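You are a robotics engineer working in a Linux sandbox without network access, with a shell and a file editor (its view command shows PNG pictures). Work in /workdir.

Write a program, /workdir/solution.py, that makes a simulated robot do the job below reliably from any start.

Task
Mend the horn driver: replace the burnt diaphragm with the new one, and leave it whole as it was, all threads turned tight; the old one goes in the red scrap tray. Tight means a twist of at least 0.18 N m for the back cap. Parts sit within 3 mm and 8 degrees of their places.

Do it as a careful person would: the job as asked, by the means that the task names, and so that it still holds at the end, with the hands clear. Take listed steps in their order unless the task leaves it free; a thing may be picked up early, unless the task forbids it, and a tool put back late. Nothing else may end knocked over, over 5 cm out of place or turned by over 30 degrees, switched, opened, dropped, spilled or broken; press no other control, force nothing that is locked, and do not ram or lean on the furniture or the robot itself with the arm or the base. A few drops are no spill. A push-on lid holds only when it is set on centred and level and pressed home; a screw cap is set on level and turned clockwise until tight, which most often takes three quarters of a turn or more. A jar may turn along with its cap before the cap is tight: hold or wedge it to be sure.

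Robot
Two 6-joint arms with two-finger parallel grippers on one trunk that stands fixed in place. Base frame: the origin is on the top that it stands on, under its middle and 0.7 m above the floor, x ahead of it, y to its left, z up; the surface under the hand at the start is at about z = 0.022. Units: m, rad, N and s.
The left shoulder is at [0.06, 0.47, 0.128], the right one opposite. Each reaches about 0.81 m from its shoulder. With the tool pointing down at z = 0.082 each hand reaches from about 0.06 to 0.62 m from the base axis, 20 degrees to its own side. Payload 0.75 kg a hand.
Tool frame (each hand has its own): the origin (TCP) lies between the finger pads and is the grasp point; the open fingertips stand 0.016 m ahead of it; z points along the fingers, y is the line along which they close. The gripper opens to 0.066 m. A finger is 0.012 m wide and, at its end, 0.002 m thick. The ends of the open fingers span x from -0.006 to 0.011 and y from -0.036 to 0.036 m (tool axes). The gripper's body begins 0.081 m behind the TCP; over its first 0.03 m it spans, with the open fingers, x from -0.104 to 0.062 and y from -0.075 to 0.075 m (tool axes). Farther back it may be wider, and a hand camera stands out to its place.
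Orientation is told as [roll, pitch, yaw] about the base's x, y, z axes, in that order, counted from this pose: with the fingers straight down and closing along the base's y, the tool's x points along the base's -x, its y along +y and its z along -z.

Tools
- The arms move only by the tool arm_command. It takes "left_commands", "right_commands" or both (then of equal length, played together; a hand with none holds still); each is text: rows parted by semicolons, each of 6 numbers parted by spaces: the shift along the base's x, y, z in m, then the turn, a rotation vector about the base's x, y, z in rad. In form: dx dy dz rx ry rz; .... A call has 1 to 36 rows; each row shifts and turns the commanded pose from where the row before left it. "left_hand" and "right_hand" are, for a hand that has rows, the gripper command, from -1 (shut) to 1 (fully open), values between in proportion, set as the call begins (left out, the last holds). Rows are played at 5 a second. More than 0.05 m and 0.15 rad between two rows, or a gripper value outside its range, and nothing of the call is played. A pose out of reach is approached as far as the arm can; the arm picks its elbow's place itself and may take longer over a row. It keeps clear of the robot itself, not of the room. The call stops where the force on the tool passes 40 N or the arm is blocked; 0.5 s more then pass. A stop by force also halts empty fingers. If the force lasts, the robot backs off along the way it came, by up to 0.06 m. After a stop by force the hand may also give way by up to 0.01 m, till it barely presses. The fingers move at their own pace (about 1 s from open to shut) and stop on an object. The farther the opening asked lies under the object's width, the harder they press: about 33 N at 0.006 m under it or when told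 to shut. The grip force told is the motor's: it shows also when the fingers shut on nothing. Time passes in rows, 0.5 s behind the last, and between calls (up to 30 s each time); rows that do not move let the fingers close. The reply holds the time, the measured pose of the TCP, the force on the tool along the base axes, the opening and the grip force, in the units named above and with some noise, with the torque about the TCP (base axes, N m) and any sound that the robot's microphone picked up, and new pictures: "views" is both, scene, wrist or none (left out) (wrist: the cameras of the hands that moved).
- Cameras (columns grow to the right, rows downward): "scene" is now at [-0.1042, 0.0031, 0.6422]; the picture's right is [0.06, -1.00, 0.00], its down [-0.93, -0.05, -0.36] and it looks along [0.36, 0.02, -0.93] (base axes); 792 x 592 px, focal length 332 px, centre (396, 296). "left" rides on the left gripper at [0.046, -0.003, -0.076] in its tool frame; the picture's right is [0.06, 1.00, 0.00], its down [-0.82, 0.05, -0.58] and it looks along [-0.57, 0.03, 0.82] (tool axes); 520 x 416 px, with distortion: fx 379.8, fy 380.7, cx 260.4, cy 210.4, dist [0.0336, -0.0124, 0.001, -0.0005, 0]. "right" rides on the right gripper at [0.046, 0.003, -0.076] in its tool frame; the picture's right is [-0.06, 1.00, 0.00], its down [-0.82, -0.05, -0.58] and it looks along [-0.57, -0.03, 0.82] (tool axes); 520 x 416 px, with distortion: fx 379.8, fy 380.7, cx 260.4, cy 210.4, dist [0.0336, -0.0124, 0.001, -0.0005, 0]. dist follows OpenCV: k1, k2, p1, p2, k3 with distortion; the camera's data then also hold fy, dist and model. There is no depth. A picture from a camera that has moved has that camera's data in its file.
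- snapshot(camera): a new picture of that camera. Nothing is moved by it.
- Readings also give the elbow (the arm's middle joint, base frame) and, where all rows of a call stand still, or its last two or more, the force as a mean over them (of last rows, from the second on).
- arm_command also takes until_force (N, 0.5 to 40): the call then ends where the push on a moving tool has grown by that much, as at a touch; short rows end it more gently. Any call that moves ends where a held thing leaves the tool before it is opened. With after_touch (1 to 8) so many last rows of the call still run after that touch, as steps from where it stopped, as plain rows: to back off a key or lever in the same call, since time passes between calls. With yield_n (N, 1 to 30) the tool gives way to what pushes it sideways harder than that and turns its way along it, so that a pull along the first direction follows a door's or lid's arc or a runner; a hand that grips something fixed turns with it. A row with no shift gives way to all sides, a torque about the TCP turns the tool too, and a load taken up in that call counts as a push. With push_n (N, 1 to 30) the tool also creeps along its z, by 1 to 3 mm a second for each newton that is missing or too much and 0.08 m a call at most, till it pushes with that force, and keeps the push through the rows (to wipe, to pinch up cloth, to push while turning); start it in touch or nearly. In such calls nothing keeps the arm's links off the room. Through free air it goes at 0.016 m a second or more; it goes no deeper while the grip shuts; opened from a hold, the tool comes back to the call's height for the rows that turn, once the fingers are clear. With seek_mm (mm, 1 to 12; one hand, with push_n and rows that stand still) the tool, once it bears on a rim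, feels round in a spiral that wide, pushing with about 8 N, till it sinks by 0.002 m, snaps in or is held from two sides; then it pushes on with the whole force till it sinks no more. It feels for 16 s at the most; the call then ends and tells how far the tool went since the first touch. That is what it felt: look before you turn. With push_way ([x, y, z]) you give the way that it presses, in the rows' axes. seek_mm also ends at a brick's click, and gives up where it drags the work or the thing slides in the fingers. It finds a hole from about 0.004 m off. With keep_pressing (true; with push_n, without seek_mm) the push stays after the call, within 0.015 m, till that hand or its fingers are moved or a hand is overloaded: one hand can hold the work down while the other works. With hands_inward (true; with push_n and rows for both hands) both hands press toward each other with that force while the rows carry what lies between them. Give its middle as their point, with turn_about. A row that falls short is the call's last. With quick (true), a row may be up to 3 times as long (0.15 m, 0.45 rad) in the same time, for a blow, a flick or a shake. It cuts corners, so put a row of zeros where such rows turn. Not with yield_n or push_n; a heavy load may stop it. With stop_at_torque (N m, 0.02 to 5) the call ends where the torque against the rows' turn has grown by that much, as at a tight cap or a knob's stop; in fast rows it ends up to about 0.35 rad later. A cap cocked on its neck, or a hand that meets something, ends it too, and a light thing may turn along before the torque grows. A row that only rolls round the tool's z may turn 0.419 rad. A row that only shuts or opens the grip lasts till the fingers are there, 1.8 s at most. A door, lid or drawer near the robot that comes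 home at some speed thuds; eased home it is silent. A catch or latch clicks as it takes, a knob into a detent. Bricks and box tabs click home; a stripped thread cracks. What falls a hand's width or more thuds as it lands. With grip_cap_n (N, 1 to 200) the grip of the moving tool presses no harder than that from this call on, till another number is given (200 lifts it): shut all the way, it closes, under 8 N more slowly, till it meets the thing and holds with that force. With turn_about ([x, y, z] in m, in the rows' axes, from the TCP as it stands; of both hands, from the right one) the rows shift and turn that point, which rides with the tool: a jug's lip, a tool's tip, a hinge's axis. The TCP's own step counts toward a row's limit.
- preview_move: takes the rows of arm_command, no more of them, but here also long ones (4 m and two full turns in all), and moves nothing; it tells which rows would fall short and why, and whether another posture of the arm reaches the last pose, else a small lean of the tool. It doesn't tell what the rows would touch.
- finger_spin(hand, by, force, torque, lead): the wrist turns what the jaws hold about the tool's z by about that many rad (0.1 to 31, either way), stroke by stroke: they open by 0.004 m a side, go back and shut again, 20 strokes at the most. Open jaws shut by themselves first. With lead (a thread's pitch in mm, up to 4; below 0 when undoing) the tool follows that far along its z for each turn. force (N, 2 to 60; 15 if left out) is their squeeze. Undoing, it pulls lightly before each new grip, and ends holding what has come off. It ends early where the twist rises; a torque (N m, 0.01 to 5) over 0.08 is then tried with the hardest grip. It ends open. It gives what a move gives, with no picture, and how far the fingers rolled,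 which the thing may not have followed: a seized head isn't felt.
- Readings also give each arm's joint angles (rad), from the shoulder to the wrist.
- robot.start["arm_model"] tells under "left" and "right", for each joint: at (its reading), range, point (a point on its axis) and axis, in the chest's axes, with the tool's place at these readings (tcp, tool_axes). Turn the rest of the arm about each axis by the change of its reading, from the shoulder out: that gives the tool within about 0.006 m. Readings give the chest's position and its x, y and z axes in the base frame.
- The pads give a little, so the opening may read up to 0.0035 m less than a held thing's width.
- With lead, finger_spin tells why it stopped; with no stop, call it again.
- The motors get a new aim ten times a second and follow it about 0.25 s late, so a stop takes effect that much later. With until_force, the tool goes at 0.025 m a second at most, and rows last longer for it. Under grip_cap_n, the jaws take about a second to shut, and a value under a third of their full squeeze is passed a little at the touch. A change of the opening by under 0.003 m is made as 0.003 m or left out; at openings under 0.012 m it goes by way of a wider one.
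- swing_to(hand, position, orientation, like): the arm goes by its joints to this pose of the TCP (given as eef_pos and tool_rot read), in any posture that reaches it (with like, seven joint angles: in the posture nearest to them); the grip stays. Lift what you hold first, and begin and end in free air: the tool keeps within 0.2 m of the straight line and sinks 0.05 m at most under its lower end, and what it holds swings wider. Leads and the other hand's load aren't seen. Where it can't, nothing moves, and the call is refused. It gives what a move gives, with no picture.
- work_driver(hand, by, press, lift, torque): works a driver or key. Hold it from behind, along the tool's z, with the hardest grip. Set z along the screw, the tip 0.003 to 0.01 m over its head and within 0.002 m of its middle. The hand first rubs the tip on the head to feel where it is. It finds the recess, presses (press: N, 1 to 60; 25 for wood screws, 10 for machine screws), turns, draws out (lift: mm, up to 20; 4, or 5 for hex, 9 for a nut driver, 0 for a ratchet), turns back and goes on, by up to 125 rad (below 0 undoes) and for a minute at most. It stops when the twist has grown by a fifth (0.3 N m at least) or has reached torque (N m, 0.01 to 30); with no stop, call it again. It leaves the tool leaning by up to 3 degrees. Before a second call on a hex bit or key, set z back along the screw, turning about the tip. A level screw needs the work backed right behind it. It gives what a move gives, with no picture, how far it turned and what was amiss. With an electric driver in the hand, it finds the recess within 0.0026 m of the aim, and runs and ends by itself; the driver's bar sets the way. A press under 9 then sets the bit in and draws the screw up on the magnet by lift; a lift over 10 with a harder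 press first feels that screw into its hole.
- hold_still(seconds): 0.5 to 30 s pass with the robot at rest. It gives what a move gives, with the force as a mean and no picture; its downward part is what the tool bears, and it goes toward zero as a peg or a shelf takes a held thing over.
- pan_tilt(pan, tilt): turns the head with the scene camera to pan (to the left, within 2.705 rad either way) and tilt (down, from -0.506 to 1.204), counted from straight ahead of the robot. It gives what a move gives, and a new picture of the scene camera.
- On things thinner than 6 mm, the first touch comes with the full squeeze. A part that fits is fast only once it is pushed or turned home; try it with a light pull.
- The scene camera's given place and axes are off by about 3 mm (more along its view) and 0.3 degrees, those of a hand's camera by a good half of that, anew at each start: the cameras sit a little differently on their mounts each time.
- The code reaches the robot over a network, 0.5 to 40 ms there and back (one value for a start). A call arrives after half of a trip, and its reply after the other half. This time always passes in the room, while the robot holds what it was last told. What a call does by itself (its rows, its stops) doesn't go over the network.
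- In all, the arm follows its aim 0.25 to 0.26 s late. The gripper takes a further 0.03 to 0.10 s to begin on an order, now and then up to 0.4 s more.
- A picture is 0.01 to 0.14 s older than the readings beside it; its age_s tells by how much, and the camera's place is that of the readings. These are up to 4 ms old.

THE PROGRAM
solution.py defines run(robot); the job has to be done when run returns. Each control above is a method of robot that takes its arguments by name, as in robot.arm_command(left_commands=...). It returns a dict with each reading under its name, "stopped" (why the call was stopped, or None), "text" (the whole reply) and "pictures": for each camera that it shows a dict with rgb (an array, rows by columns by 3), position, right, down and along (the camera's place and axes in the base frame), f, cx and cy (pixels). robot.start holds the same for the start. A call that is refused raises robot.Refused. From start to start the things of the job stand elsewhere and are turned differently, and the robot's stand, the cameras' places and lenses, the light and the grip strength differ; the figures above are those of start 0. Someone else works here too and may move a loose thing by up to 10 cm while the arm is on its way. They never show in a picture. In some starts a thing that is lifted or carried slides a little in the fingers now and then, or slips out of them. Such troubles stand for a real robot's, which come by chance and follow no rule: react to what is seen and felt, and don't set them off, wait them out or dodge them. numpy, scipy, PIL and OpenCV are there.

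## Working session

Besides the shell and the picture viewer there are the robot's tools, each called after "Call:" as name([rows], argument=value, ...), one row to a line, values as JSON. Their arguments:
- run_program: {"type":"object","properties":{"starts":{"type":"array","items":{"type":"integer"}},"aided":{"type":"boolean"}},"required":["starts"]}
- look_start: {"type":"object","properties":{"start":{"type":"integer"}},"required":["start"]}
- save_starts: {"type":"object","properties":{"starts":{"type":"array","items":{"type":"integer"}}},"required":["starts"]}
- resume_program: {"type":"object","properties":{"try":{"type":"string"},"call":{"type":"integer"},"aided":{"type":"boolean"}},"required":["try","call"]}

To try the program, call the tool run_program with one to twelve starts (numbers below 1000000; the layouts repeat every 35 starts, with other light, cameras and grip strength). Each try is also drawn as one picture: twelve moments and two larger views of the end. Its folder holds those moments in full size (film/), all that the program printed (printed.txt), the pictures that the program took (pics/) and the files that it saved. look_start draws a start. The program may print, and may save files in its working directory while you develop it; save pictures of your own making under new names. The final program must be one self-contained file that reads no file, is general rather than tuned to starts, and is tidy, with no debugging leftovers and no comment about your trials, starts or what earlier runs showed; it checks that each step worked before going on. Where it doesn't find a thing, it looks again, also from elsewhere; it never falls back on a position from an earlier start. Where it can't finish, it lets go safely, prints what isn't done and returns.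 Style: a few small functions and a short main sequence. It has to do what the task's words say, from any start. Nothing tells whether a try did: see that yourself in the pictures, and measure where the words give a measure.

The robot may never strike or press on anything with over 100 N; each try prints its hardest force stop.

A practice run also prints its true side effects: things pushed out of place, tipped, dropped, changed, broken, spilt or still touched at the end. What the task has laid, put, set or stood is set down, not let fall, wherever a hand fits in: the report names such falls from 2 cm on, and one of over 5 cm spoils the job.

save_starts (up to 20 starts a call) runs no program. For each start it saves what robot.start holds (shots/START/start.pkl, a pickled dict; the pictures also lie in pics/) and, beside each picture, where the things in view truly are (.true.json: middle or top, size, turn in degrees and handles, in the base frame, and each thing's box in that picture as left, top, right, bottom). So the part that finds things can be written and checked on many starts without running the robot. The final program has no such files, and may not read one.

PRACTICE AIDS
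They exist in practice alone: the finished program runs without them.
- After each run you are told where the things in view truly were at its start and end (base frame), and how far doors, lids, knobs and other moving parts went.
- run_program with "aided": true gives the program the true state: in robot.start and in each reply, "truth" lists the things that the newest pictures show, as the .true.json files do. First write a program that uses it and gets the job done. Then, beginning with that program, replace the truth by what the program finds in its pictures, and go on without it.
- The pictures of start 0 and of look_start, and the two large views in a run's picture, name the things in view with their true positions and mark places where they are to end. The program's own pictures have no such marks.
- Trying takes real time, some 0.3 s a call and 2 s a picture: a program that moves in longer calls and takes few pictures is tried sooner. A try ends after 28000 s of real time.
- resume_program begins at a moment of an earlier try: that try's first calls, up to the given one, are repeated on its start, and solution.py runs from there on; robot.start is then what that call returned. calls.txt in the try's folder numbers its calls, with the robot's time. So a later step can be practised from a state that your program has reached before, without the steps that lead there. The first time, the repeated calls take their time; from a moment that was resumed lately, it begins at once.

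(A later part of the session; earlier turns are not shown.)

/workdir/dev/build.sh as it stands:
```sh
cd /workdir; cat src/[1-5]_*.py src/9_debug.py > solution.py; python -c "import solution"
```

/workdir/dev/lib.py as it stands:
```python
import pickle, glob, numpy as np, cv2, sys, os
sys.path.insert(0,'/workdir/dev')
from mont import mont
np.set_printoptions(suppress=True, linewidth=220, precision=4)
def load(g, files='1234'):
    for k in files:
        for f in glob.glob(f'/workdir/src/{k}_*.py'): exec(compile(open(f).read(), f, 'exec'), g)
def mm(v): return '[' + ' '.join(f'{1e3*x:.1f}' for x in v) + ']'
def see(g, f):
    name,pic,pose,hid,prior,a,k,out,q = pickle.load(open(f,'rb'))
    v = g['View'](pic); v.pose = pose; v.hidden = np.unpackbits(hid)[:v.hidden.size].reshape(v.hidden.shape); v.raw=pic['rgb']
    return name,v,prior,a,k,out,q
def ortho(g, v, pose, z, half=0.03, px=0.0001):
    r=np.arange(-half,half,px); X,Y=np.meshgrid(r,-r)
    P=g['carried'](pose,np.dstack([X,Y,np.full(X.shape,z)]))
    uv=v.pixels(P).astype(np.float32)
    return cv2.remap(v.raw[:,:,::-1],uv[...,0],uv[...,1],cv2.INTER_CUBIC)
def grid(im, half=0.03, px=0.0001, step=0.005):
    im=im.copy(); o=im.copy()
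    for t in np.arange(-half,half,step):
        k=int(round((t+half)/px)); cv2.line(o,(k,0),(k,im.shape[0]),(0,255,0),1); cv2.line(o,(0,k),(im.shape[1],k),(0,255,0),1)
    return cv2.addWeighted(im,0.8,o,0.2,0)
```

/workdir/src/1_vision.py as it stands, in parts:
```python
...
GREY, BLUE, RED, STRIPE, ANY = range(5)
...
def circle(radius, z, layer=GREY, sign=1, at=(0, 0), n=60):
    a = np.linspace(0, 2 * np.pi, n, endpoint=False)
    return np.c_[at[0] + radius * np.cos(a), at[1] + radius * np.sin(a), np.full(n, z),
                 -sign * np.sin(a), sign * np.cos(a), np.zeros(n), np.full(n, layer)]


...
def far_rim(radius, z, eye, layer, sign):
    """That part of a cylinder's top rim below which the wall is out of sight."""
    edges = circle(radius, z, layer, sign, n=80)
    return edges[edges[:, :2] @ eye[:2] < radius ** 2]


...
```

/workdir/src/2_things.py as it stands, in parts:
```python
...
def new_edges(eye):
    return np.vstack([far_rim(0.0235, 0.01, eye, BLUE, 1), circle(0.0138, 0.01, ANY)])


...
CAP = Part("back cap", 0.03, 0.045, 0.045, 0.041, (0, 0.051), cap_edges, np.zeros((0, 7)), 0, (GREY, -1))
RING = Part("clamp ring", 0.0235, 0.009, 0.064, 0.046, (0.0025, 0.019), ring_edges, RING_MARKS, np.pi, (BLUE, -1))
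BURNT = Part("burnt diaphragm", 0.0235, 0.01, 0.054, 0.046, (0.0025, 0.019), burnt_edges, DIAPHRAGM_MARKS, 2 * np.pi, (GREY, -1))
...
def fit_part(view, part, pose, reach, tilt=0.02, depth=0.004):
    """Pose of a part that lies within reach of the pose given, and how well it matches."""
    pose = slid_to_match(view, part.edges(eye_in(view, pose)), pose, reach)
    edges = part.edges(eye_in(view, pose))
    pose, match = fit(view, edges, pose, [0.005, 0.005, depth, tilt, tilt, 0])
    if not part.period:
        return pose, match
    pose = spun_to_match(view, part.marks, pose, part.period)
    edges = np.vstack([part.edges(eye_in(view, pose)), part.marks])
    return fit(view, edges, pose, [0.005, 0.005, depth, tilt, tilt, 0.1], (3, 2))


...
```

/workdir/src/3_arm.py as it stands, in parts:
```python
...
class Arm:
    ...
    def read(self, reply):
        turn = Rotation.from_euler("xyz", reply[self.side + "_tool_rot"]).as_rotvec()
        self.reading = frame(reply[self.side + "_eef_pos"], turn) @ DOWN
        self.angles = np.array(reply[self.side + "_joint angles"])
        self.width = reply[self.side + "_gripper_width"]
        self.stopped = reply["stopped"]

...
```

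```bash
cd /workdir/dev; for s in 0 3 8; do grep -E 'see (new|cla|bur)|^##|^!!' ../runs/014_start$s/log.txt | cut -c1-150; done; python replay.py -d '014_start[03]/see*_new.pkl' '014_start8/see17*_new.pkl' >/dev/null
```

```text
## survey
## unscrew
## pick back cap
## set_aside right back cap
## pick clamp ring
   94 see clamp ring q 0.93 [141.4 -50.2 63.1] tilt[-2.8 1.8] yaw 0.005 moved [-0.4 -0.1 -0.9]
   97 see clamp ring q 0.97 [141.6 -50.1 63.8] tilt[-5.6 -3.8] yaw 0.001 moved [-0.1 -0.0 -0.2]
   100 see clamp ring q 0.98 [141.5 -50.1 64.0] tilt[5.9 -1.6] yaw -0.000 moved [-0.3 0.1 -0.0]
   103 see clamp ring q 0.95 [141.2 -49.9 86.8] tilt[6.6 -5.4] yaw 0.003 moved [-0.8 0.0 -0.2]
## set_aside right clamp ring
   111 see clamp ring q 0.93 [260.1 -4.1 30.8] tilt[-1.8 -7.3] yaw -0.971 moved [-0.3 0.1 -0.0]
   116 see clamp ring q 0.81 [260.5 -4.3 -0.2] tilt[-15.6 -0.2] yaw -0.979 moved [0.5 -0.3 -0.2]
## pick burnt diaphragm
   122 see burnt diaphragm q 0.81 [141.3 -50.3 52.8] tilt[-0.2 -2.4] yaw 0.000 moved [-0.4 -0.2 -1.2]
   127 see burnt diaphragm q 0.79 [141.5 -50.3 53.3] tilt[4.1 -0.7] yaw -0.003 moved [-0.3 -0.2 -0.7]
   129 see burnt diaphragm q 0.82 [141.4 -50.2 53.6] tilt[4.8 2.7] yaw -0.000 moved [-0.3 -0.1 -0.4]
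   135 see burnt diaphragm q 0.90 [140.6 -48.7 86.5] tilt[8.5 -7.0] yaw 0.004 moved [-0.5 0.3 -0.8]
## scrap right burnt diaphragm
   142 see burnt diaphragm q 0.87 [91.5 -221.3 34.7] tilt[2.6 -3.4] yaw -0.702 moved [-0.4 0.2 0.2]
   147 see burnt diaphragm q 0.89 [92.3 -221.4 4.9] tilt[1.8 -12.1] yaw -0.702 moved [0.3 0.6 0.9]
## pick new diaphragm
   157 see new diaphragm q 0.74 [177.0 138.8 4.8] tilt[5.3 -14.0] yaw -0.358 moved [-5.0 0.8 -0.2]
   163 see new diaphragm q 0.78 [178.4 138.0 5.0] tilt[31.4 -12.8] yaw -0.357 moved [1.4 -0.7 0.1]
   169 see new diaphragm q 0.56 [179.1 137.7 5.5] tilt[-5.7 17.4] yaw -0.316 moved [0.8 -0.3 0.5]
   173 see new diaphragm q 0.46 [177.0 136.5 33.0] tilt[38.8 20.2] yaw -0.309 moved [-2.4 0.5 -3.4]
!! TROUBLE in pick the new diaphragm is not where it should be
## survey
## unscrew
## pick back cap
## set_aside right back cap
## pick clamp ring
   88 see clamp ring q 0.80 [138.5 -48.4 63.1] tilt[-7.2 4.6] yaw 0.006 moved [-0.2 -0.1 -0.9]
   92 see clamp ring q 0.87 [138.5 -48.4 63.8] tilt[-9.4 4.1] yaw 0.002 moved [-0.2 -0.1 -0.2]
   97 see clamp ring q 0.89 [138.3 -48.2 64.0] tilt[2.6 2.4] yaw 0.000 moved [-0.4 0.1 -0.0]
   100 see clamp ring q 0.87 [138.0 -46.2 85.8] tilt[3.7 1.3] yaw 0.015 moved [-0.4 0.5 0.1]
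## set_aside right clamp ring
   108 see clamp ring q 0.87 [254.2 0.7 29.6] tilt[-10.6 -7.8] yaw -0.964 moved [-0.0 0.8 -0.1]
   113 see clamp ring q 0.78 [253.2 0.9 0.2] tilt[-23.2 -6.3] yaw -0.966 moved [-0.8 0.9 0.2]
## pick burnt diaphragm
   120 see burnt diaphragm q 0.85 [138.3 -47.8 52.7] tilt[5.4 7.8] yaw 0.006 moved [-0.4 0.5 -1.3]
   124 see burnt diaphragm q 0.81 [138.4 -47.7 53.5] tilt[5.5 3.0] yaw 0.002 moved [-0.3 0.5 -0.5]
   131 see burnt diaphragm q 0.79 [138.4 -47.6 53.8] tilt[3.6 4.2] yaw 0.003 moved [-0.3 0.7 -0.2]
   134 see burnt diaphragm q 0.88 [139.2 -45.5 87.0] tilt[7.9 0.6] yaw 0.007 moved [-0.5 0.6 -0.1]
## scrap right burnt diaphragm
   142 see burnt diaphragm q 0.90 [105.5 -215.4 34.9] tilt[-6.8 -9.9] yaw -0.748 moved [-0.2 0.6 0.2]
   147 see burnt diaphragm q 0.87 [106.3 -218.5 4.4] tilt[-5.0 10.6] yaw -0.740 moved [0.3 -0.5 0.4]
## pick new diaphragm
   158 see new diaphragm q 0.77 [118.2 142.7 6.7] tilt[16.4 26.9] yaw 0.102 moved [-3.8 -3.3 1.7]
   162 see new diaphragm q 0.82 [119.7 143.1 6.8] tilt[37.7 7.9] yaw 0.094 moved [1.6 0.4 0.1]
   168 see new diaphragm q 0.84 [120.5 142.9 7.0] tilt[33.8 7.1] yaw 0.096 moved [0.8 -0.2 0.1]
   177 see new diaphragm q 0.53 [119.6 141.2 38.6] tilt[-10.1 4.8] yaw 0.126 moved [-1.5 -0.9 -1.0]
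!! TROUBLE in pick the new diaphragm is not where it should be
## survey
## unscrew
## pick back cap
## set_aside right back cap
## pick clamp ring
   91 see clamp ring q 0.89 [142.8 3.6 62.8] tilt[-1.1 -1.4] yaw -0.005 moved [-0.4 -0.0 -1.2]
   95 see clamp ring q 0.98 [142.8 3.7 63.5] tilt[-7.4 -0.6] yaw -0.009 moved [-0.3 0.1 -0.5]
   97 see clamp ring q 0.98 [142.7 3.8 63.8] tilt[7.5 -1.0] yaw -0.011 moved [-0.5 0.2 -0.2]
   100 see clamp ring q 0.99 [142.6 3.9 83.8] tilt[-66.5 -0.7] yaw -0.004 moved [-0.7 -0.2 -2.4]
## set_aside right clamp ring
   108 see clamp ring q 1.00 [261.0 49.0 29.2] tilt[-48.1 71.7] yaw -0.937 moved [0.6 -0.8 -1.8]
   113 see clamp ring q 0.77 [261.6 50.6 -0.2] tilt[-36.0 1.8] yaw -0.948 moved [1.6 0.6 -0.2]
## pick burnt diaphragm
   118 see burnt diaphragm q 0.86 [142.9 3.0 52.6] tilt[-1.7 6.7] yaw -0.004 moved [-0.3 -0.6 -1.4]
   121 see burnt diaphragm q 0.79 [143.0 3.1 53.3] tilt[5.1 3.3] yaw -0.007 moved [-0.2 -0.5 -0.7]
   128 see burnt diaphragm q 0.79 [142.8 3.2 53.4] tilt[6.6 1.7] yaw -0.008 moved [-0.4 -0.4 -0.6]
   134 see burnt diaphragm q 0.88 [143.0 4.3 86.4] tilt[11.6 -0.6] yaw -0.003 moved [-0.1 -0.1 -0.2]
## scrap right burnt diaphragm
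   142 see burnt diaphragm q 0.88 [139.9 -195.8 31.8] tilt[23.6 -27.0] yaw -0.857 moved [0.4 -0.2 -2.9]
   147 see burnt diaphragm q 0.87 [142.0 -197.1 1.8] tilt[0.2 -1.1] yaw -0.862 moved [2.0 -1.1 -2.2]
## pick new diaphragm
   156 see new diaphragm q 0.80 [126.3 173.8 4.8] tilt[-66.1 -35.1] yaw -0.459 moved [4.3 -4.2 -0.2]
   162 see new diaphragm q 0.87 [122.7 172.7 4.1] tilt[-34.4 -24.2] yaw -0.464 moved [-3.5 -1.1 -0.8]
   165 see new diaphragm q 0.74 [121.0 171.7 4.4] tilt[-28.7 -13.6] yaw -0.460 moved [-1.8 -1.0 0.3]
   174 see new diaphragm q 0.46 [121.2 169.6 30.8] tilt[-28.8 14.4] yaw -0.419 moved [-0.7 -0.1 -5.4]
!! TROUBLE in pick the new diaphragm is not where it should be
```

View /workdir/dev/z.png

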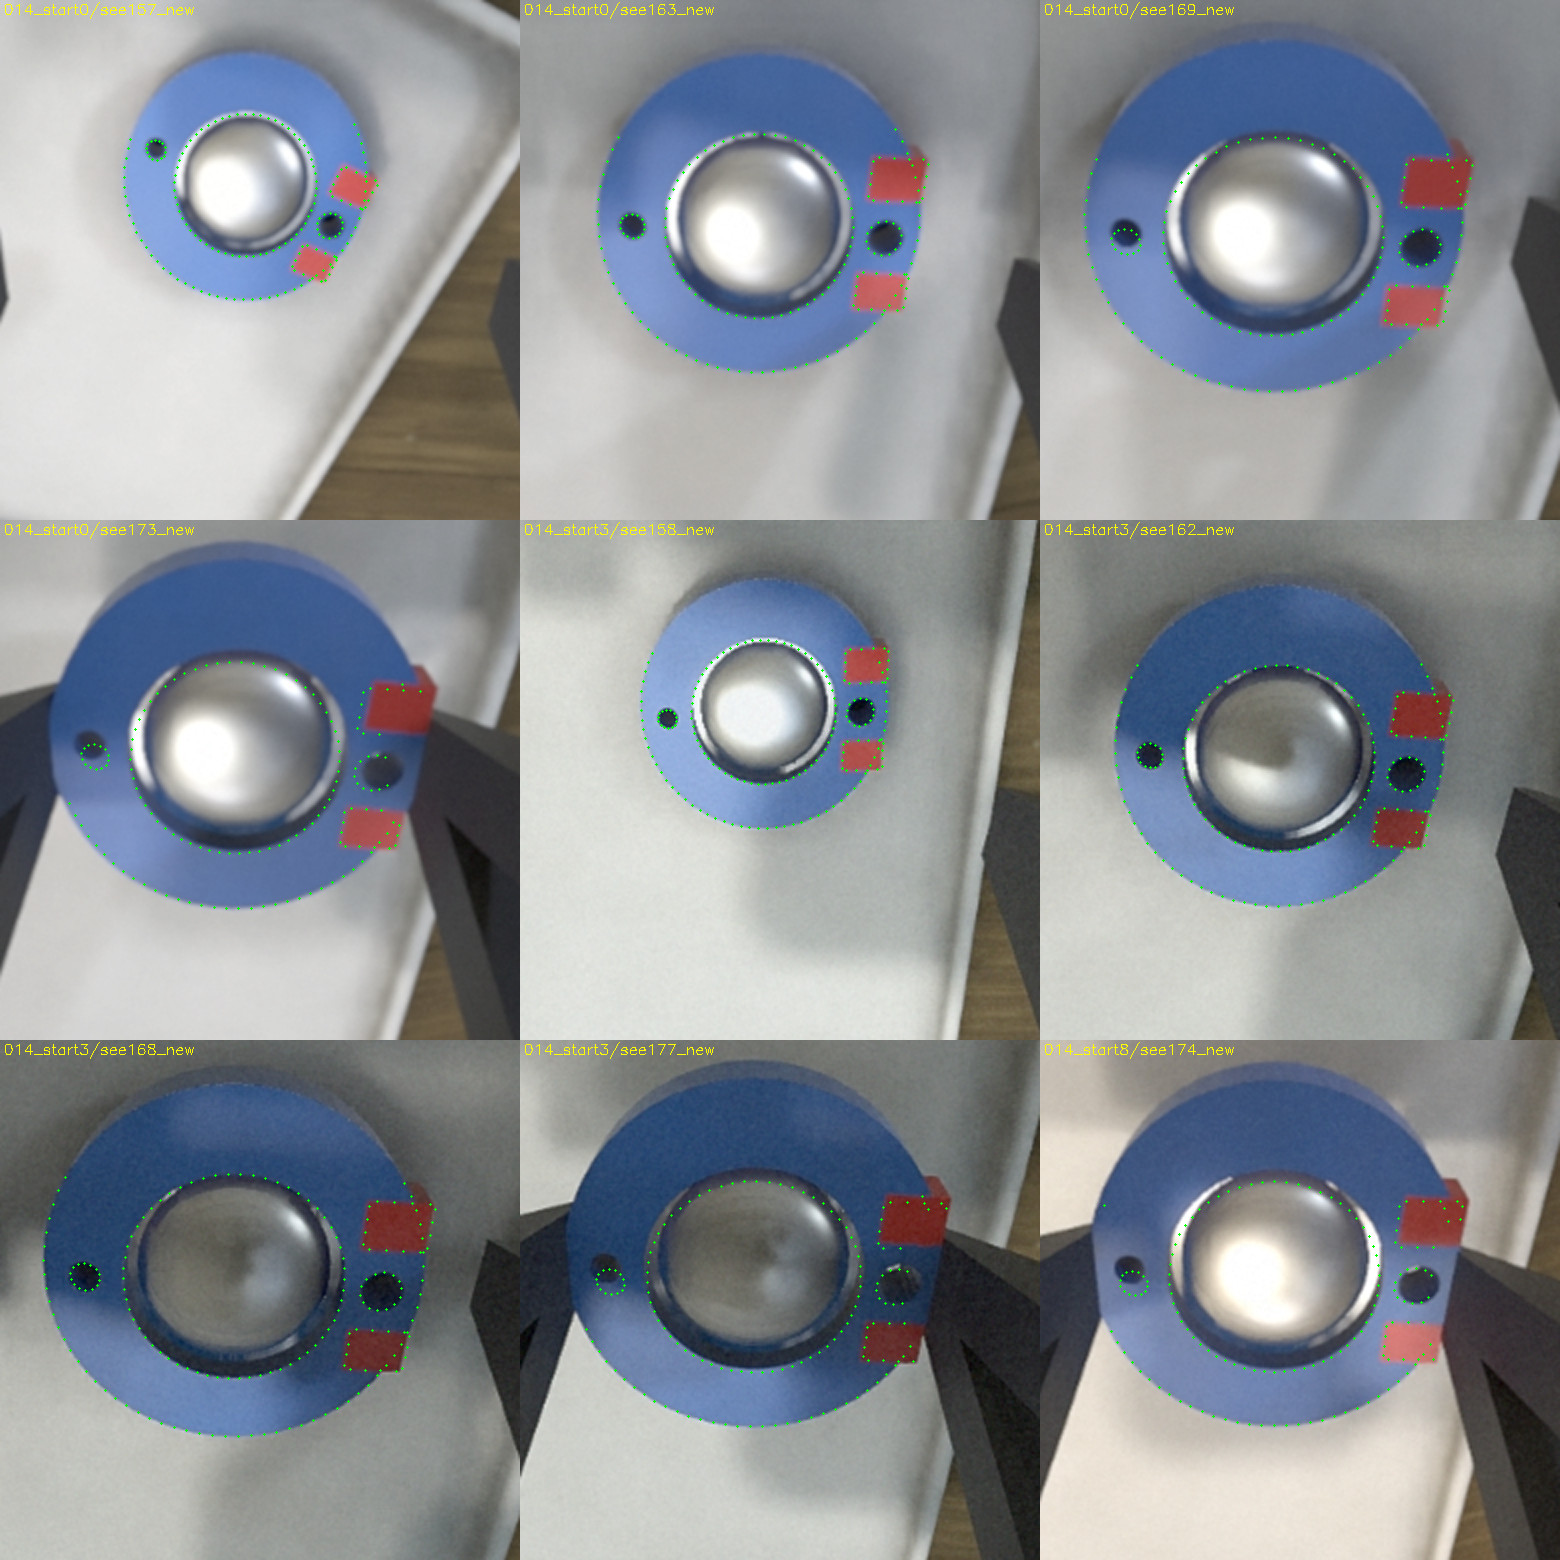

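```bash
cd /workdir/dev; awk '/pick clamp/,/pick new/' ../runs/014_start8/log.txt | cut -c1-170 | grep -v 'see driver' | sed -n '14,48p;62,100p'
```

```text
   95 see clamp ring q 0.98 [142.8 3.7 63.5] tilt[-7.4 -0.6] yaw -0.009 moved [-0.3 0.1 -0.5]
96 154s r d[-0.2 -1.6 -21.3 -14.3 2.1 -1.1] -> [133.3 2.2 85.5] [23.8 -29.9] 3.067 F 0.3 2.6 0.0 Mz 0.0 w 0.0659 0.0 
   miss [-0.1 0.1 0.7 1.6 -0.8 -4.0] at [140.8 3.5 82.3]
   97 see clamp ring q 0.98 [142.7 3.8 63.8] tilt[7.5 -1.0] yaw -0.011 moved [-0.5 0.2 -0.2]
   miss [-0.1 0.3 0.6 2.1 0.0 -4.6] at [140.7 3.3 82.4]
98 156s r d[0.0 0.0 0.0 0.0 0.0 0.0] hand=-0.09 -> [133.8 2.2 85.6] [20.8 -29.6] 3.067 F -0.6 1.1 -0.6 Mz 0.02 w 0.0448 25.6 
99 158s r d[-0.1 0.0 22.0 0.1 0.4 1.5] -> [133.9 2.7 107.8] [21.7 -31.7] 3.068 F 0.9 4.5 -0.6 Mz 0.0 w 0.0448 25.7 
      T clamp ring [0.141, -0.001, 0.089] -91.0 4
   100 see clamp ring q 0.99 [142.6 3.9 83.8] tilt[-66.5 -0.7] yaw -0.004 moved [-0.7 -0.2 -2.4]
## set_aside right clamp ring
spot [0.26 0.05]
101 160s r d[118.7 46.1 5.3 12.7 89.5 -933.8] -> [251.0 47.9 116.0] [41.7 -78.8] 2.136 F -2.8 -8.5 -2.3 Mz 0.03 w 0.0448 26.6 
      T clamp ring [0.256, 0.044, 0.095] -144.0 6
102 161s r d[-1.0 -0.1 6.1 10.8 -5.4 2.7] -> [251.1 48.3 118.0] [43.7 -79.8] 2.127 F -1.6 -4.4 -2.1 Mz 0.0 w 0.0448 26.0 
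      T clamp ring [0.255, 0.044, 0.097] -145.0 5
103 162s r d[1.5 0.5 -53.9 6.5 14.7 5.3] -> [251.0 49.8 73.4] [44.6 -99.4] 2.14 F 0.0 0.7 1.5 Mz 0.01 w 0.0448 26.3 
      T clamp ring [0.255, 0.046, 0.052] -144.0 5
104 163s r d[-0.2 1.9 10.4 16.3 -7.5 1.5] -> [251.0 49.4 73.0] [50.1 -100.6] 2.14 F 0.4 1.3 -1.8 Mz -0.01 w 0.0448 26.1 
      T clamp ring [0.255, 0.046, 0.052] -144.0 4
105 165s r d[1.6 -0.5 -18.8 -22.7 9.0 -3.8] -> [253.0 48.9 54.9] [55.8 -82.9] 2.133 F 0.1 -0.2 -1.2 Mz 0.01 w 0.0448 26.0 
      T clamp ring [0.257, 0.044, 0.034] -144.0 5
106 166s r d[-0.3 0.1 0.0 0.0 0.0 0.6] -> [253.0 48.8 55.0] [57.4 -81.8] 2.133 F -1.4 -1.8 -0.4 Mz -0.03 w 0.0448 26.4 
107 168s r d[-0.3 0.1 0.0 0.0 0.0 0.7] -> [252.9 48.7 55.1] [56.4 -80.1] 2.133 F -1.6 -2.2 -0.4 Mz -0.01 w 0.0448 25.7 
   miss [-0.3 0.0 -1.0 5.6 2.9 -1.6] at [260.3 49.8 52.0]
   108 see clamp ring q 1.00 [261.0 49.0 29.2] tilt[-48.1 71.7] yaw -0.937 moved [0.6 -0.8 -1.8]
109 170s r d[-1.0 1.0 -30.2 -0.6 -1.0 -3.7] -> [253.0 50.7 27.3] [54.0 -82.8] 2.129 F 0.5 3.6 1.2 Mz 0.01 w 0.0448 26.1 
      T clamp ring [0.257, 0.046, 0.006] -144.0 4
110 172s r d[0.0 0.0 0.0 0.0 0.0 0.0] hand=0.82 -> [252.9 50.6 27.2] [54.0 -82.8] 2.129 F 0.3 1.2 -0.2 Mz 0.01 w 0.0599 0.0 
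      T clamp ring [0.257, 0.046, 0.005] -144.0 0
111 175s r d[0.0 0.0 35.0 0.9 2.0 0.5] -> [252.9 50.5 58.5] [58.4 -80.0] 2.131 F 3.3 6.5 -0.7 Mz -0.02 w 0.0599 0.0 
112 176s r d[0.0 0.0 0.0 0.0 0.0 0.0] hand=1.00 -> [252.7 50.0 58.7] [59.6 -78.1] 2.131 F -0.4 -0.6 -0.5 Mz -0.04 w 0.0659 0.0 
   113 see clamp ring q 0.77 [261.6 50.6 -0.2] tilt[-36.0 1.8] yaw -0.948 moved [1.6 0.6 -0.2]
## pick burnt diaphragm
114 181s r d[0.0 0.0 94.4 1.9 4.2 1.0] -> [254.6 53.6 160.9] [52.1 -96.9] 2.128 F 1.1 3.0 1.9 Mz -0.01 w 0.0659 0.2 
115 184s r d[-121.4 -51.0 -7.8 -24.9 -86.6 932.2] -> [132.7 2.8 145.4] [44.7 -4.8] 3.058 F 0.8 7.7 0.3 Mz 0.05 w 0.0659 0.0 
127 199s r d[0.5 -0.1 0.0 0.0 0.0 -1.1] -> [132.3 2.8 77.1] [23.7 -31.8] 3.067 F -0.7 -0.8 -0.7 Mz 0.02 w 0.0659 0.0 
   miss [0.6 0.1 -0.8 -3.0 -3.1 -2.2] at [140.1 3.5 73.8]
   128 see burnt diaphragm q 0.79 [142.8 3.2 53.4] tilt[6.6 1.7] yaw -0.008 moved [-0.4 -0.4 -0.6]
129 200s r d[0.6 -0.1 0.0 0.0 0.0 -1.3] -> [132.3 2.9 77.2] [23.7 -31.8] 3.067 F -0.5 1.4 0.6 Mz 0.01 w 0.0659 0.1 
130 202s r d[0.6 -0.1 0.0 0.0 0.0 -1.3] -> [133.5 2.6 77.5] [20.5 -31.7] 3.061 F 0.0 1.3 0.3 Mz 0.0 w 0.0659 0.0 
131 203s r d[-0.6 0.1 0.0 0.0 0.0 1.3] -> [133.2 2.7 77.5] [22.4 -32.0] 3.059 F -1.0 2.4 0.2 Mz 0.04 w 0.0659 0.1 
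   miss [-0.3 0.0 -1.3 -1.4 0.1 3.1] at [140.9 3.6 74.3]
132 205s r d[0.0 0.0 0.0 0.0 0.0 0.0] hand=-0.09 -> [133.0 2.7 77.6] [23.3 -34.0] 3.06 F -0.2 2.1 -0.3 Mz 0.0 w 0.0448 26.0 
133 207s r d[-0.1 0.0 32.0 0.3 0.8 2.4] -> [132.9 3.6 110.2] [23.6 -31.9] 3.065 F 0.4 0.6 -0.3 Mz -0.03 w 0.0448 25.8 
      T burnt diaphragm [0.141, 0.0, 0.092] -91.0 0
   134 see burnt diaphragm q 0.88 [143.0 4.3 86.4] tilt[11.6 -0.6] yaw -0.003 moved [-0.1 -0.1 -0.2]
## scrap right burnt diaphragm
135 210s r d[-2.2 -198.4 2.6 -25.5 15.8 -849.6] -> [128.2 -193.1 118.2] [-1.6 -17.6] 2.227 F 1.1 4.2 -0.2 Mz 0.02 w 0.0448 26.3 
      T burnt diaphragm [0.137, -0.2, 0.099] -139.0 1
136 210s r d[-0.0 3.0 -2.3 -3.7 1.8 2.6] -> [128.9 -194.1 117.7] [-0.6 -15.6] 2.224 F -1.4 -0.8 0.1 Mz 0.03 w 0.0448 26.3 
      T burnt diaphragm [0.137, -0.201, 0.098] -139.0 1
137 211s r d[1.8 -0.7 -49.9 6.9 16.6 -9.3] -> [130.4 -192.9 71.4] [9.8 -31.4] 2.213 F 0.0 0.4 2.0 Mz 0.03 w 0.0448 26.1 
      T burnt diaphragm [0.138, -0.2, 0.052] -139.0 2
138 212s r d[0.3 2.6 6.1 17.2 -5.4 1.6] -> [130.7 -192.4 71.2] [11.3 -35.2] 2.213 F 1.7 1.2 -0.8 Mz 0.0 w 0.0448 25.6 
      T burnt diaphragm [0.138, -0.2, 0.051] -139.0 2
139 214s r d[-0.1 -2.4 -13.4 -13.0 3.0 -2.4] -> [131.7 -195.0 56.3] [14.3 -19.3] 2.208 F 1.2 0.4 -2.5 Mz -0.03 w 0.0448 25.9 
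      T burnt diaphragm [0.139, -0.203, 0.037] -139.0 2
140 215s r d[-1.0 0.3 1.3 -4.3 1.3 3.8] -> [129.6 -194.3 58.2] [18.4 -16.2] 2.215 F 1.1 2.6 -0.4 Mz 0.0 w 0.0448 26.0 
      T burnt diaphragm [0.137, -0.202, 0.039] -139.0 2
141 216s r d[1.1 -0.3 0.0 0.0 0.0 -4.0] -> [130.2 -194.3 58.4] [16.8 -17.4] 2.213 F -0.3 2.5 -2.0 Mz -0.04 w 0.0448 26.3 
      T burnt diaphragm [0.138, -0.202, 0.039] -139.0 2
   miss [0.5 -0.5 -0.6 5.2 -0.6 1.6] at [137.9 -193.4 55.2]
   142 see burnt diaphragm q 0.88 [139.9 -195.8 31.8] tilt[23.6 -27.0] yaw -0.857 moved [0.4 -0.2 -2.9]
143 219s r d[0.3 -0.2 -28.7 -0.7 -1.5 -2.3] -> [132.0 -194.8 30.0] [16.1 -11.8] 2.203 F 0.3 0.0 -2.1 Mz -0.03 w 0.0448 26.3 
      T burnt diaphragm [0.139, -0.203, 0.011] -140.0 1
144 220s r d[0.0 0.0 0.0 0.0 0.0 0.0] hand=0.82 -> [132.1 -194.3 30.2] [14.0 -15.8] 2.203 F 1.1 2.7 -1.6 Mz -0.01 w 0.0596 0.0 
      T burnt diaphragm [0.139, -0.203, 0.009] -140.0 0
145 223s r d[0.0 0.0 35.0 0.6 2.0 0.9] -> [132.6 -194.0 67.2] [13.8 -27.1] 2.206 F -1.3 -2.8 -1.0 Mz 0.01 w 0.0596 0.0 
146 225s r d[0.0 0.0 0.0 0.0 0.0 0.0] hand=1.00 -> [132.2 -194.3 66.4] [15.4 -20.9] 2.206 F -1.5 -3.0 -1.7 Mz -0.01 w 0.0655 0.0 
   147 see burnt diaphragm q 0.87 [142.0 -197.1 1.8] tilt[0.2 -1.1] yaw -0.862 moved [2.0 -1.1 -2.2]
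148 230s r d[0.0 0.0 86.8 1.3 4.1 3.4] -> [133.0 -191.8 153.9] [16.8 -26.1] 2.208 F 0.4 -0.1 -0.9 Mz 0.0 w 0.0655 0.1 
149 231s r d[29.3 -69.1 109.3 -9.8 25.7 -708.9] -> [160.3 -260.0 258.2] [21.9 -17.4] 1.508 F 0.4 0.9 -2.2 Mz 0.0 w 0.0655 0.0 
150 232s r d[0.5 1.5 -5.6 -16.5 7.3 2.8] -> [161.1 -260.1 257.7] [25.0 -15.7] 1.504 F -0.1 -2.7 -0.6 Mz -0.03 w 0.0655 0.1 
## pick new diaphragm
```

```bash
cd /workdir; python - <<'EOF'
s=open('src/2_things.py').read()
s=s.replace("far_rim(0.0235, 0.01, eye, BLUE, 1), circle(0.0138, 0.01, ANY)])","far_rim(0.0235, 0.01, eye, BLUE, 1), circle(0.0138, 0.01, BLUE, -1)])")
s=s.replace("[0.005, 0.005, depth, tilt, tilt, 0.1], (3, 2))","[0.005, 0.005, depth, tilt, tilt, 0.1], (6, 4, 3, 2))")
open('src/2_things.py','w').write(s)
EOF
cd dev; python replay.py  '014_start*/see*_new.pkl' '014_start8/see*_cla.pkl'; python replay.py -d '014_start8/see10*_cla.pkl' '014_start8/see14*_bur.pkl' '014_start[08]/see17*_new.pkl' > /dev/null
```

```text
014_start0/see157_new q 0.74->0.93 moved [-4.8 0.8 0.4 10.9 40.8 -362.5] z 5.4 dist 164
014_start0/see163_new q 0.78->0.87 moved [1.5 -0.8 0.4 7.9 35.1 -4.0] z 5.2 dist 125
014_start0/see169_new q 0.56->0.86 moved [1.0 -0.4 0.5 1.2 -1.5 -0.6] z 5.5 dist 106
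014_start0/see173_new q 0.46->0.87 moved [0.5 -0.2 0.4 28.4 31.8 -38.4] z 36.8 dist 106
014_start3/see158_new q 0.77->0.91 moved [-3.8 -3.2 2.1 -4.0 40.9 90.1] z 7.1 dist 162
014_start3/see162_new q 0.82->0.89 moved [1.6 0.4 0.2 17.6 23.4 -9.8] z 6.9 dist 122
014_start3/see168_new q 0.84->0.87 moved [0.8 -0.2 0.2 -2.6 -4.5 4.9] z 7.0 dist 105
014_start3/see177_new q 0.53->0.85 moved [0.1 -0.7 0.6 0.2 2.0 -8.6] z 40.1 dist 106
014_start8/see156_new q 0.80->0.95 moved [4.1 -4.2 -0.4 37.9 -30.4 -458.8] z 4.6 dist 161
014_start8/see162_new q 0.87->0.90 moved [-3.4 -1.1 -0.5 -6.7 29.2 -5.2] z 4.4 dist 126
014_start8/see165_new q 0.74->0.86 moved [-1.4 -1.2 0.8 0.9 -0.5 -6.7] z 4.9 dist 105
014_start8/see174_new q 0.46->0.87 moved [0.7 -0.8 -3.5 -1.4 34.0 -11.7] z 32.7 dist 108
014_start8/see091_cla q 0.89->0.89 moved [-0.4 -0.0 -1.2 0.9 -1.0 1.6] z 62.8 dist 163
014_start8/see095_cla q 0.98->0.96 moved [-0.3 0.1 -0.5 1.8 -7.6 -1.7] z 63.5 dist 125
014_start8/see097_cla q 0.98->0.96 moved [-0.5 0.2 -0.2 0.6 8.0 -3.6] z 63.8 dist 106
014_start8/see100_cla q 0.99->0.99 moved [-0.7 -0.2 -2.5 -2.2 -67.9 2.9] z 83.7 dist 108
014_start8/see108_cla q 1.00->0.99 moved [0.6 -0.8 -1.8 -66.3 -44.7 3.4] z 29.2 dist 109
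014_start8/see113_cla q 0.77->0.77 moved [1.6 0.6 -0.2 71.4 9.4 -11.5] z -0.2 dist 139
```

View /workdir/dev/z.png

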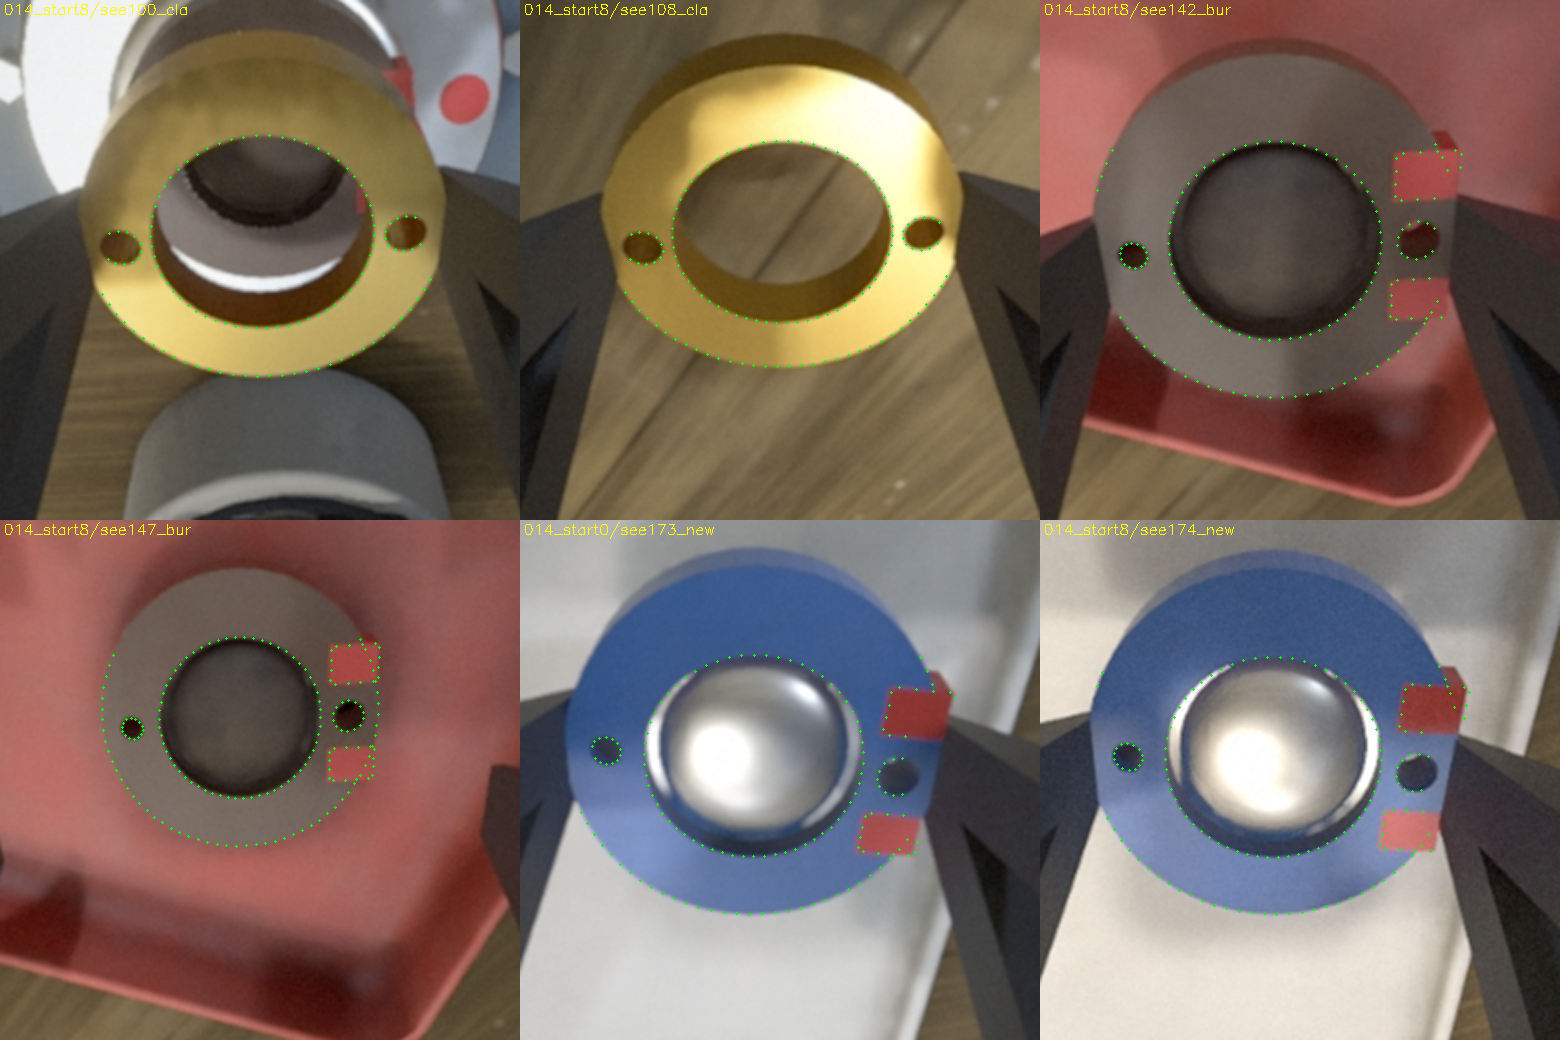

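```bash
cd /workdir; sed -i 's/0.046, (0.0025, 0.019)/0.046, (0.0025, 0.018)/' src/2_things.py; sh dev/build.sh
```

```text
(no output)
```

Call:
run_program(starts=[0,3,8], aided=true)

```text
start 0: the program ran to its end; ended at 310 s after 204 calls; force stops 0; side effects: none; picture: runs/015_start0/film.png
truly, at the start (base frame, m): new diaphragm middle [0.179, 0.133, 0.01], turned -109.0 degrees; back cap middle [0.14, -0.05, 0.067], turned -90.0 degrees; scrap top [0.091, -0.221, 0.004], turned -114.0 degrees; radio volume knob middle [0.341, 0.11, 0.106], turned to 0.0 degrees (shut 0.0, open 270.0); radio tuning knob middle [0.341, 0.133, 0.106], turned to 0.0 degrees (shut 0.0, open 270.0); radio tone knob middle [0.341, 0.156, 0.106], turned to 0.0 degrees (shut 0.0, open 270.0); amplifier board middle [0.356, -0.003, 0.066], turned -90.0 degrees; blue amplifier lead middle [0.401, 0.009, 0.054]; three-inch woofer middle [0.399, -0.056, 0.067], turned -78.0 degrees; subwoofer cabinet middle [0.407, -0.373, 0.109], turned -54.0 degrees; small transformer middle [0.468, -0.007, 0.063], turned -132.0 degrees; terminal tag middle [0.364, -0.082, 0.051], turned -40.0 degrees; square speaker box middle [0.405, -0.047, 0.026], turned -90.0 degrees; short cream wire middle [0.409, -0.099, 0.051], turned -90.0 degrees; red crocodile clip middle [0.482, -0.046, 0.053], turned 118.0 degrees; portable radio middle [0.365, 0.196, 0.057], turned -90.0 degrees
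truly, at the end (base frame, m): new diaphragm middle [0.14, -0.051, 0.059], turned -90.0 degrees; clamp ring middle [0.259, -0.002, 0.005], turned -146.0 degrees; back cap middle [0.26, -0.089, 0.023], turned 128.0 degrees; burnt diaphragm middle [0.091, -0.222, 0.009], turned -130.0 degrees; scrap top [0.091, -0.221, 0.004], turned -114.0 degrees; terminal tag middle [0.364, -0.082, 0.051], turned -40.0 degrees; horn driver magnet middle [0.14, -0.05, 0.036], turned -90.0 degrees; radio volume knob middle [0.341, 0.11, 0.106], turned to 0.0 degrees (shut 0.0, open 270.0); three-inch woofer middle [0.399, -0.056, 0.067], turned -78.0 degrees; radio tuning knob middle [0.341, 0.133, 0.106], turned to 0.0 degrees (shut 0.0, open 270.0); square speaker box middle [0.405, -0.047, 0.026], turned -90.0 degrees; radio tone knob middle [0.341, 0.156, 0.106], turned to 0.0 degrees (shut 0.0, open 270.0); white parts tray middle [0.158, 0.181, 0.007], turned -109.0 degrees; portable radio middle [0.365, 0.196, 0.057], turned -90.0 degrees; right bench drawer middle [0.125, -0.12, -0.103], slid to 0.0 (shut 0.0, open 0.28); red scrap tray middle [0.091, -0.221, 0.013], turned -114.0 degrees
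truly, parts that move: radio volume knob turns from 0 (shut) to 270 (open) degrees: 0 at the start, 0 to 0 on the way, 0 at the end; radio tuning knob turns from 0 (shut) to 270 (open) degrees: 0 at the start, 0 to 0 on the way, 0 at the end; radio tone knob turns from 0 (shut) to 270 (open) degrees: 0 at the start, 0 to 0 on the way, 0 at the end; right bench drawer slides from 0 (shut) to 280 (open) mm: 0 at the start, 0 to 0 on the way, 0 at the end; left bench drawer slides from 0 (shut) to 280 (open) mm: 0 at the start, 0 to 0 on the way, 0 at the end
Not done: the clamp ring is not where it should be

start 3: the program ran to its end; ended at 523 s after 363 calls; force stops 0; side effects: none; picture: runs/015_start3/film.png
truly, at the start (base frame, m): new diaphragm middle [0.123, 0.143, 0.01], turned -88.0 degrees; back cap middle [0.14, -0.05, 0.067], turned -90.0 degrees; scrap top [0.107, -0.221, 0.004], turned -121.0 degrees; radio volume knob middle [0.341, 0.11, 0.106], turned to 0.0 degrees (shut 0.0, open 270.0); amplifier board middle [0.356, -0.003, 0.066], turned -90.0 degrees; radio tuning knob middle [0.341, 0.133, 0.106], turned to 0.0 degrees (shut 0.0, open 270.0); radio tone knob middle [0.341, 0.156, 0.106], turned to 0.0 degrees (shut 0.0, open 270.0); three-inch woofer middle [0.399, -0.056, 0.067], turned -78.0 degrees; blue amplifier lead middle [0.401, 0.009, 0.054]; terminal tag middle [0.364, -0.082, 0.051], turned -40.0 degrees; square speaker box middle [0.405, -0.047, 0.026], turned -90.0 degrees; short cream wire middle [0.409, -0.099, 0.051], turned -90.0 degrees; small transformer middle [0.468, -0.007, 0.063], turned -132.0 degrees; subwoofer cabinet middle [0.407, -0.373, 0.109], turned -54.0 degrees; horn driver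 magnet middle [0.14, -0.05, 0.036], turned -90.0 degrees; red crocodile clip middle [0.482, -0.046, 0.053], turned 118.0 degrees
truly, at the end (base frame, m): new diaphragm middle [0.142, -0.051, 0.059], turned -92.0 degrees; back cap middle [0.142, -0.051, 0.068], turned 130.0 degrees; burnt diaphragm middle [0.108, -0.221, 0.009], turned -133.0 degrees; scrap top [0.107, -0.221, 0.004], turned -121.0 degrees; radio tone knob middle [0.341, 0.156, 0.106], turned to 0.0 degrees (shut 0.0, open 270.0); radio tuning knob middle [0.341, 0.133, 0.106], turned to 0.0 degrees (shut 0.0, open 270.0); red scrap tray middle [0.107, -0.221, 0.013], turned -121.0 degrees; radio volume knob middle [0.341, 0.11, 0.106], turned to 0.0 degrees (shut 0.0, open 270.0); black rubber strip middle [0.248, -0.349, 0.002], turned -89.0 degrees; white parts tray middle [0.087, 0.18, 0.007], turned -88.0 degrees; pink repair ticket middle [0.29, -0.338, 0.001], its own corners [[0.301, -0.302, 0.0], [0.253, -0.337, 0.0], [0.279, -0.374, 0.0], [0.327, -0.339, 0.0]], 100% lying open; portable radio middle [0.365, 0.196, 0.057], turned -90.0 degrees; subwoofer cabinet middle [0.407, -0.373, 0.109], turned -54.0 degrees; blue cable hank middle [0.433, 0.256, 0.062], turned -90.0 degrees; horn driver magnet middle [0.142, -0.051, 0.036], turned -92.0 degrees; black speaker wire middle [0.409, -0.242, 0.024]
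truly, parts that move: radio volume knob turns from 0 (shut) to 270 (open) degrees: 0 at the start, 0 to 0 on the way, 0 at the end; radio tuning knob turns from 0 (shut) to 270 (open) degrees: 0 at the start, 0 to 0 on the way, 0 at the end; radio tone knob turns from 0 (shut) to 270 (open) degrees: 0 at the start, 0 to 0 on the way, 0 at the end; right bench drawer slides from 0 (shut) to 280 (open) mm: 0 at the start, 0 to 0 on the way, 0 at the end; left bench drawer slides from 0 (shut) to 280 (open) mm: 0 at the start, 0 to 0 on the way, 0 at the end

start 8: the program ran to its end; ended at 532 s after 361 calls; force stops 0; side effects: none; picture: runs/015_start8/film.png
truly, at the start (base frame, m): new diaphragm middle [0.117, 0.171, 0.01], turned -115.0 degrees; back cap middle [0.14, 0.0, 0.067], turned -90.0 degrees; scrap top [0.138, -0.203, 0.004], turned -72.0 degrees; radio volume knob middle [0.341, 0.16, 0.106], turned to 0.0 degrees (shut 0.0, open 270.0); radio tuning knob middle [0.341, 0.183, 0.106], turned to 0.0 degrees (shut 0.0, open 270.0); radio tone knob middle [0.341, 0.206, 0.106], turned to 0.0 degrees (shut 0.0, open 270.0); radio mode slider middle [0.34, 0.245, 0.104], slid to 0.0 (shut 0.0, open 0.012); amplifier board middle [0.356, 0.047, 0.066], turned -90.0 degrees; blue amplifier lead middle [0.401, 0.059, 0.054]; portable radio middle [0.365, 0.246, 0.057], turned -90.0 degrees; three-inch woofer middle [0.399, -0.006, 0.067], turned -78.0 degrees; blue cable hank middle [0.433, 0.306, 0.062], turned -90.0 degrees; small transformer middle [0.468, 0.043, 0.063], turned -132.0 degrees; terminal tag middle [0.364, -0.032, 0.051], turned -40.0 degrees; subwoofer cabinet middle [0.407, -0.323, 0.109], turned -54.0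 degrees; square speaker box middle [0.405, 0.003, 0.026], turned -90.0 degrees
truly, at the end (base frame, m): new diaphragm middle [0.143, -0.002, 0.059], turned -93.0 degrees; back cap middle [0.143, -0.002, 0.068], turned 116.0 degrees; burnt diaphragm middle [0.139, -0.202, 0.009], turned -138.0 degrees; scrap top [0.138, -0.203, 0.004], turned -72.0 degrees; radio tone knob middle [0.341, 0.206, 0.106], turned to 0.0 degrees (shut 0.0, open 270.0); radio tuning knob middle [0.341, 0.183, 0.106], turned to 0.0 degrees (shut 0.0, open 270.0); radio volume knob middle [0.341, 0.16, 0.106], turned to 0.0 degrees (shut 0.0, open 270.0); red scrap tray middle [0.138, -0.203, 0.013], turned -72.0 degrees; white parts tray middle [0.101, 0.22, 0.007], turned -115.0 degrees; black rubber strip middle [0.248, -0.299, 0.002], turned -89.0 degrees; pink repair ticket middle [0.29, -0.288, 0.001], its own corners [[0.301, -0.252, 0.0], [0.252, -0.287, 0.0], [0.279, -0.324, 0.0], [0.327, -0.289, 0.0]], 100% lying open; portable radio middle [0.365, 0.246, 0.057], turned -90.0 degrees; subwoofer cabinet middle [0.407, -0.323, 0.109], turned -54.0 degrees; blue cable hank middle [0.433, 0.306, 0.062], turned -90.0 degrees; amplifier board middle [0.356, 0.047, 0.066], turned -90.0 degrees; black speaker wire middle [0.409, -0.192, 0.024]
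truly, parts that move: radio volume knob turns from 0 (shut) to 270 (open) degrees: 0 at the start, 0 to 0 on the way, 0 at the end; radio tuning knob turns from 0 (shut) to 270 (open) degrees: 0 at the start, 0 to 0 on the way, 0 at the end; radio tone knob turns from 0 (shut) to 270 (open) degrees: 0 at the start, 0 to 0 on the way, 0 at the end; radio mode slider slides from 0 (shut) to 12 (open) mm: 0 at the start, 0 to 0 on the way, 0 at the end; right bench drawer slides from 0 (shut) to 280 (open) mm: 0 at the start, 0 to 0 on the way, 0 at the end; left bench drawer slides from 0 (shut) to 280 (open) mm: 0 at the start, 0 to 0 on the way, 0 at the end
```

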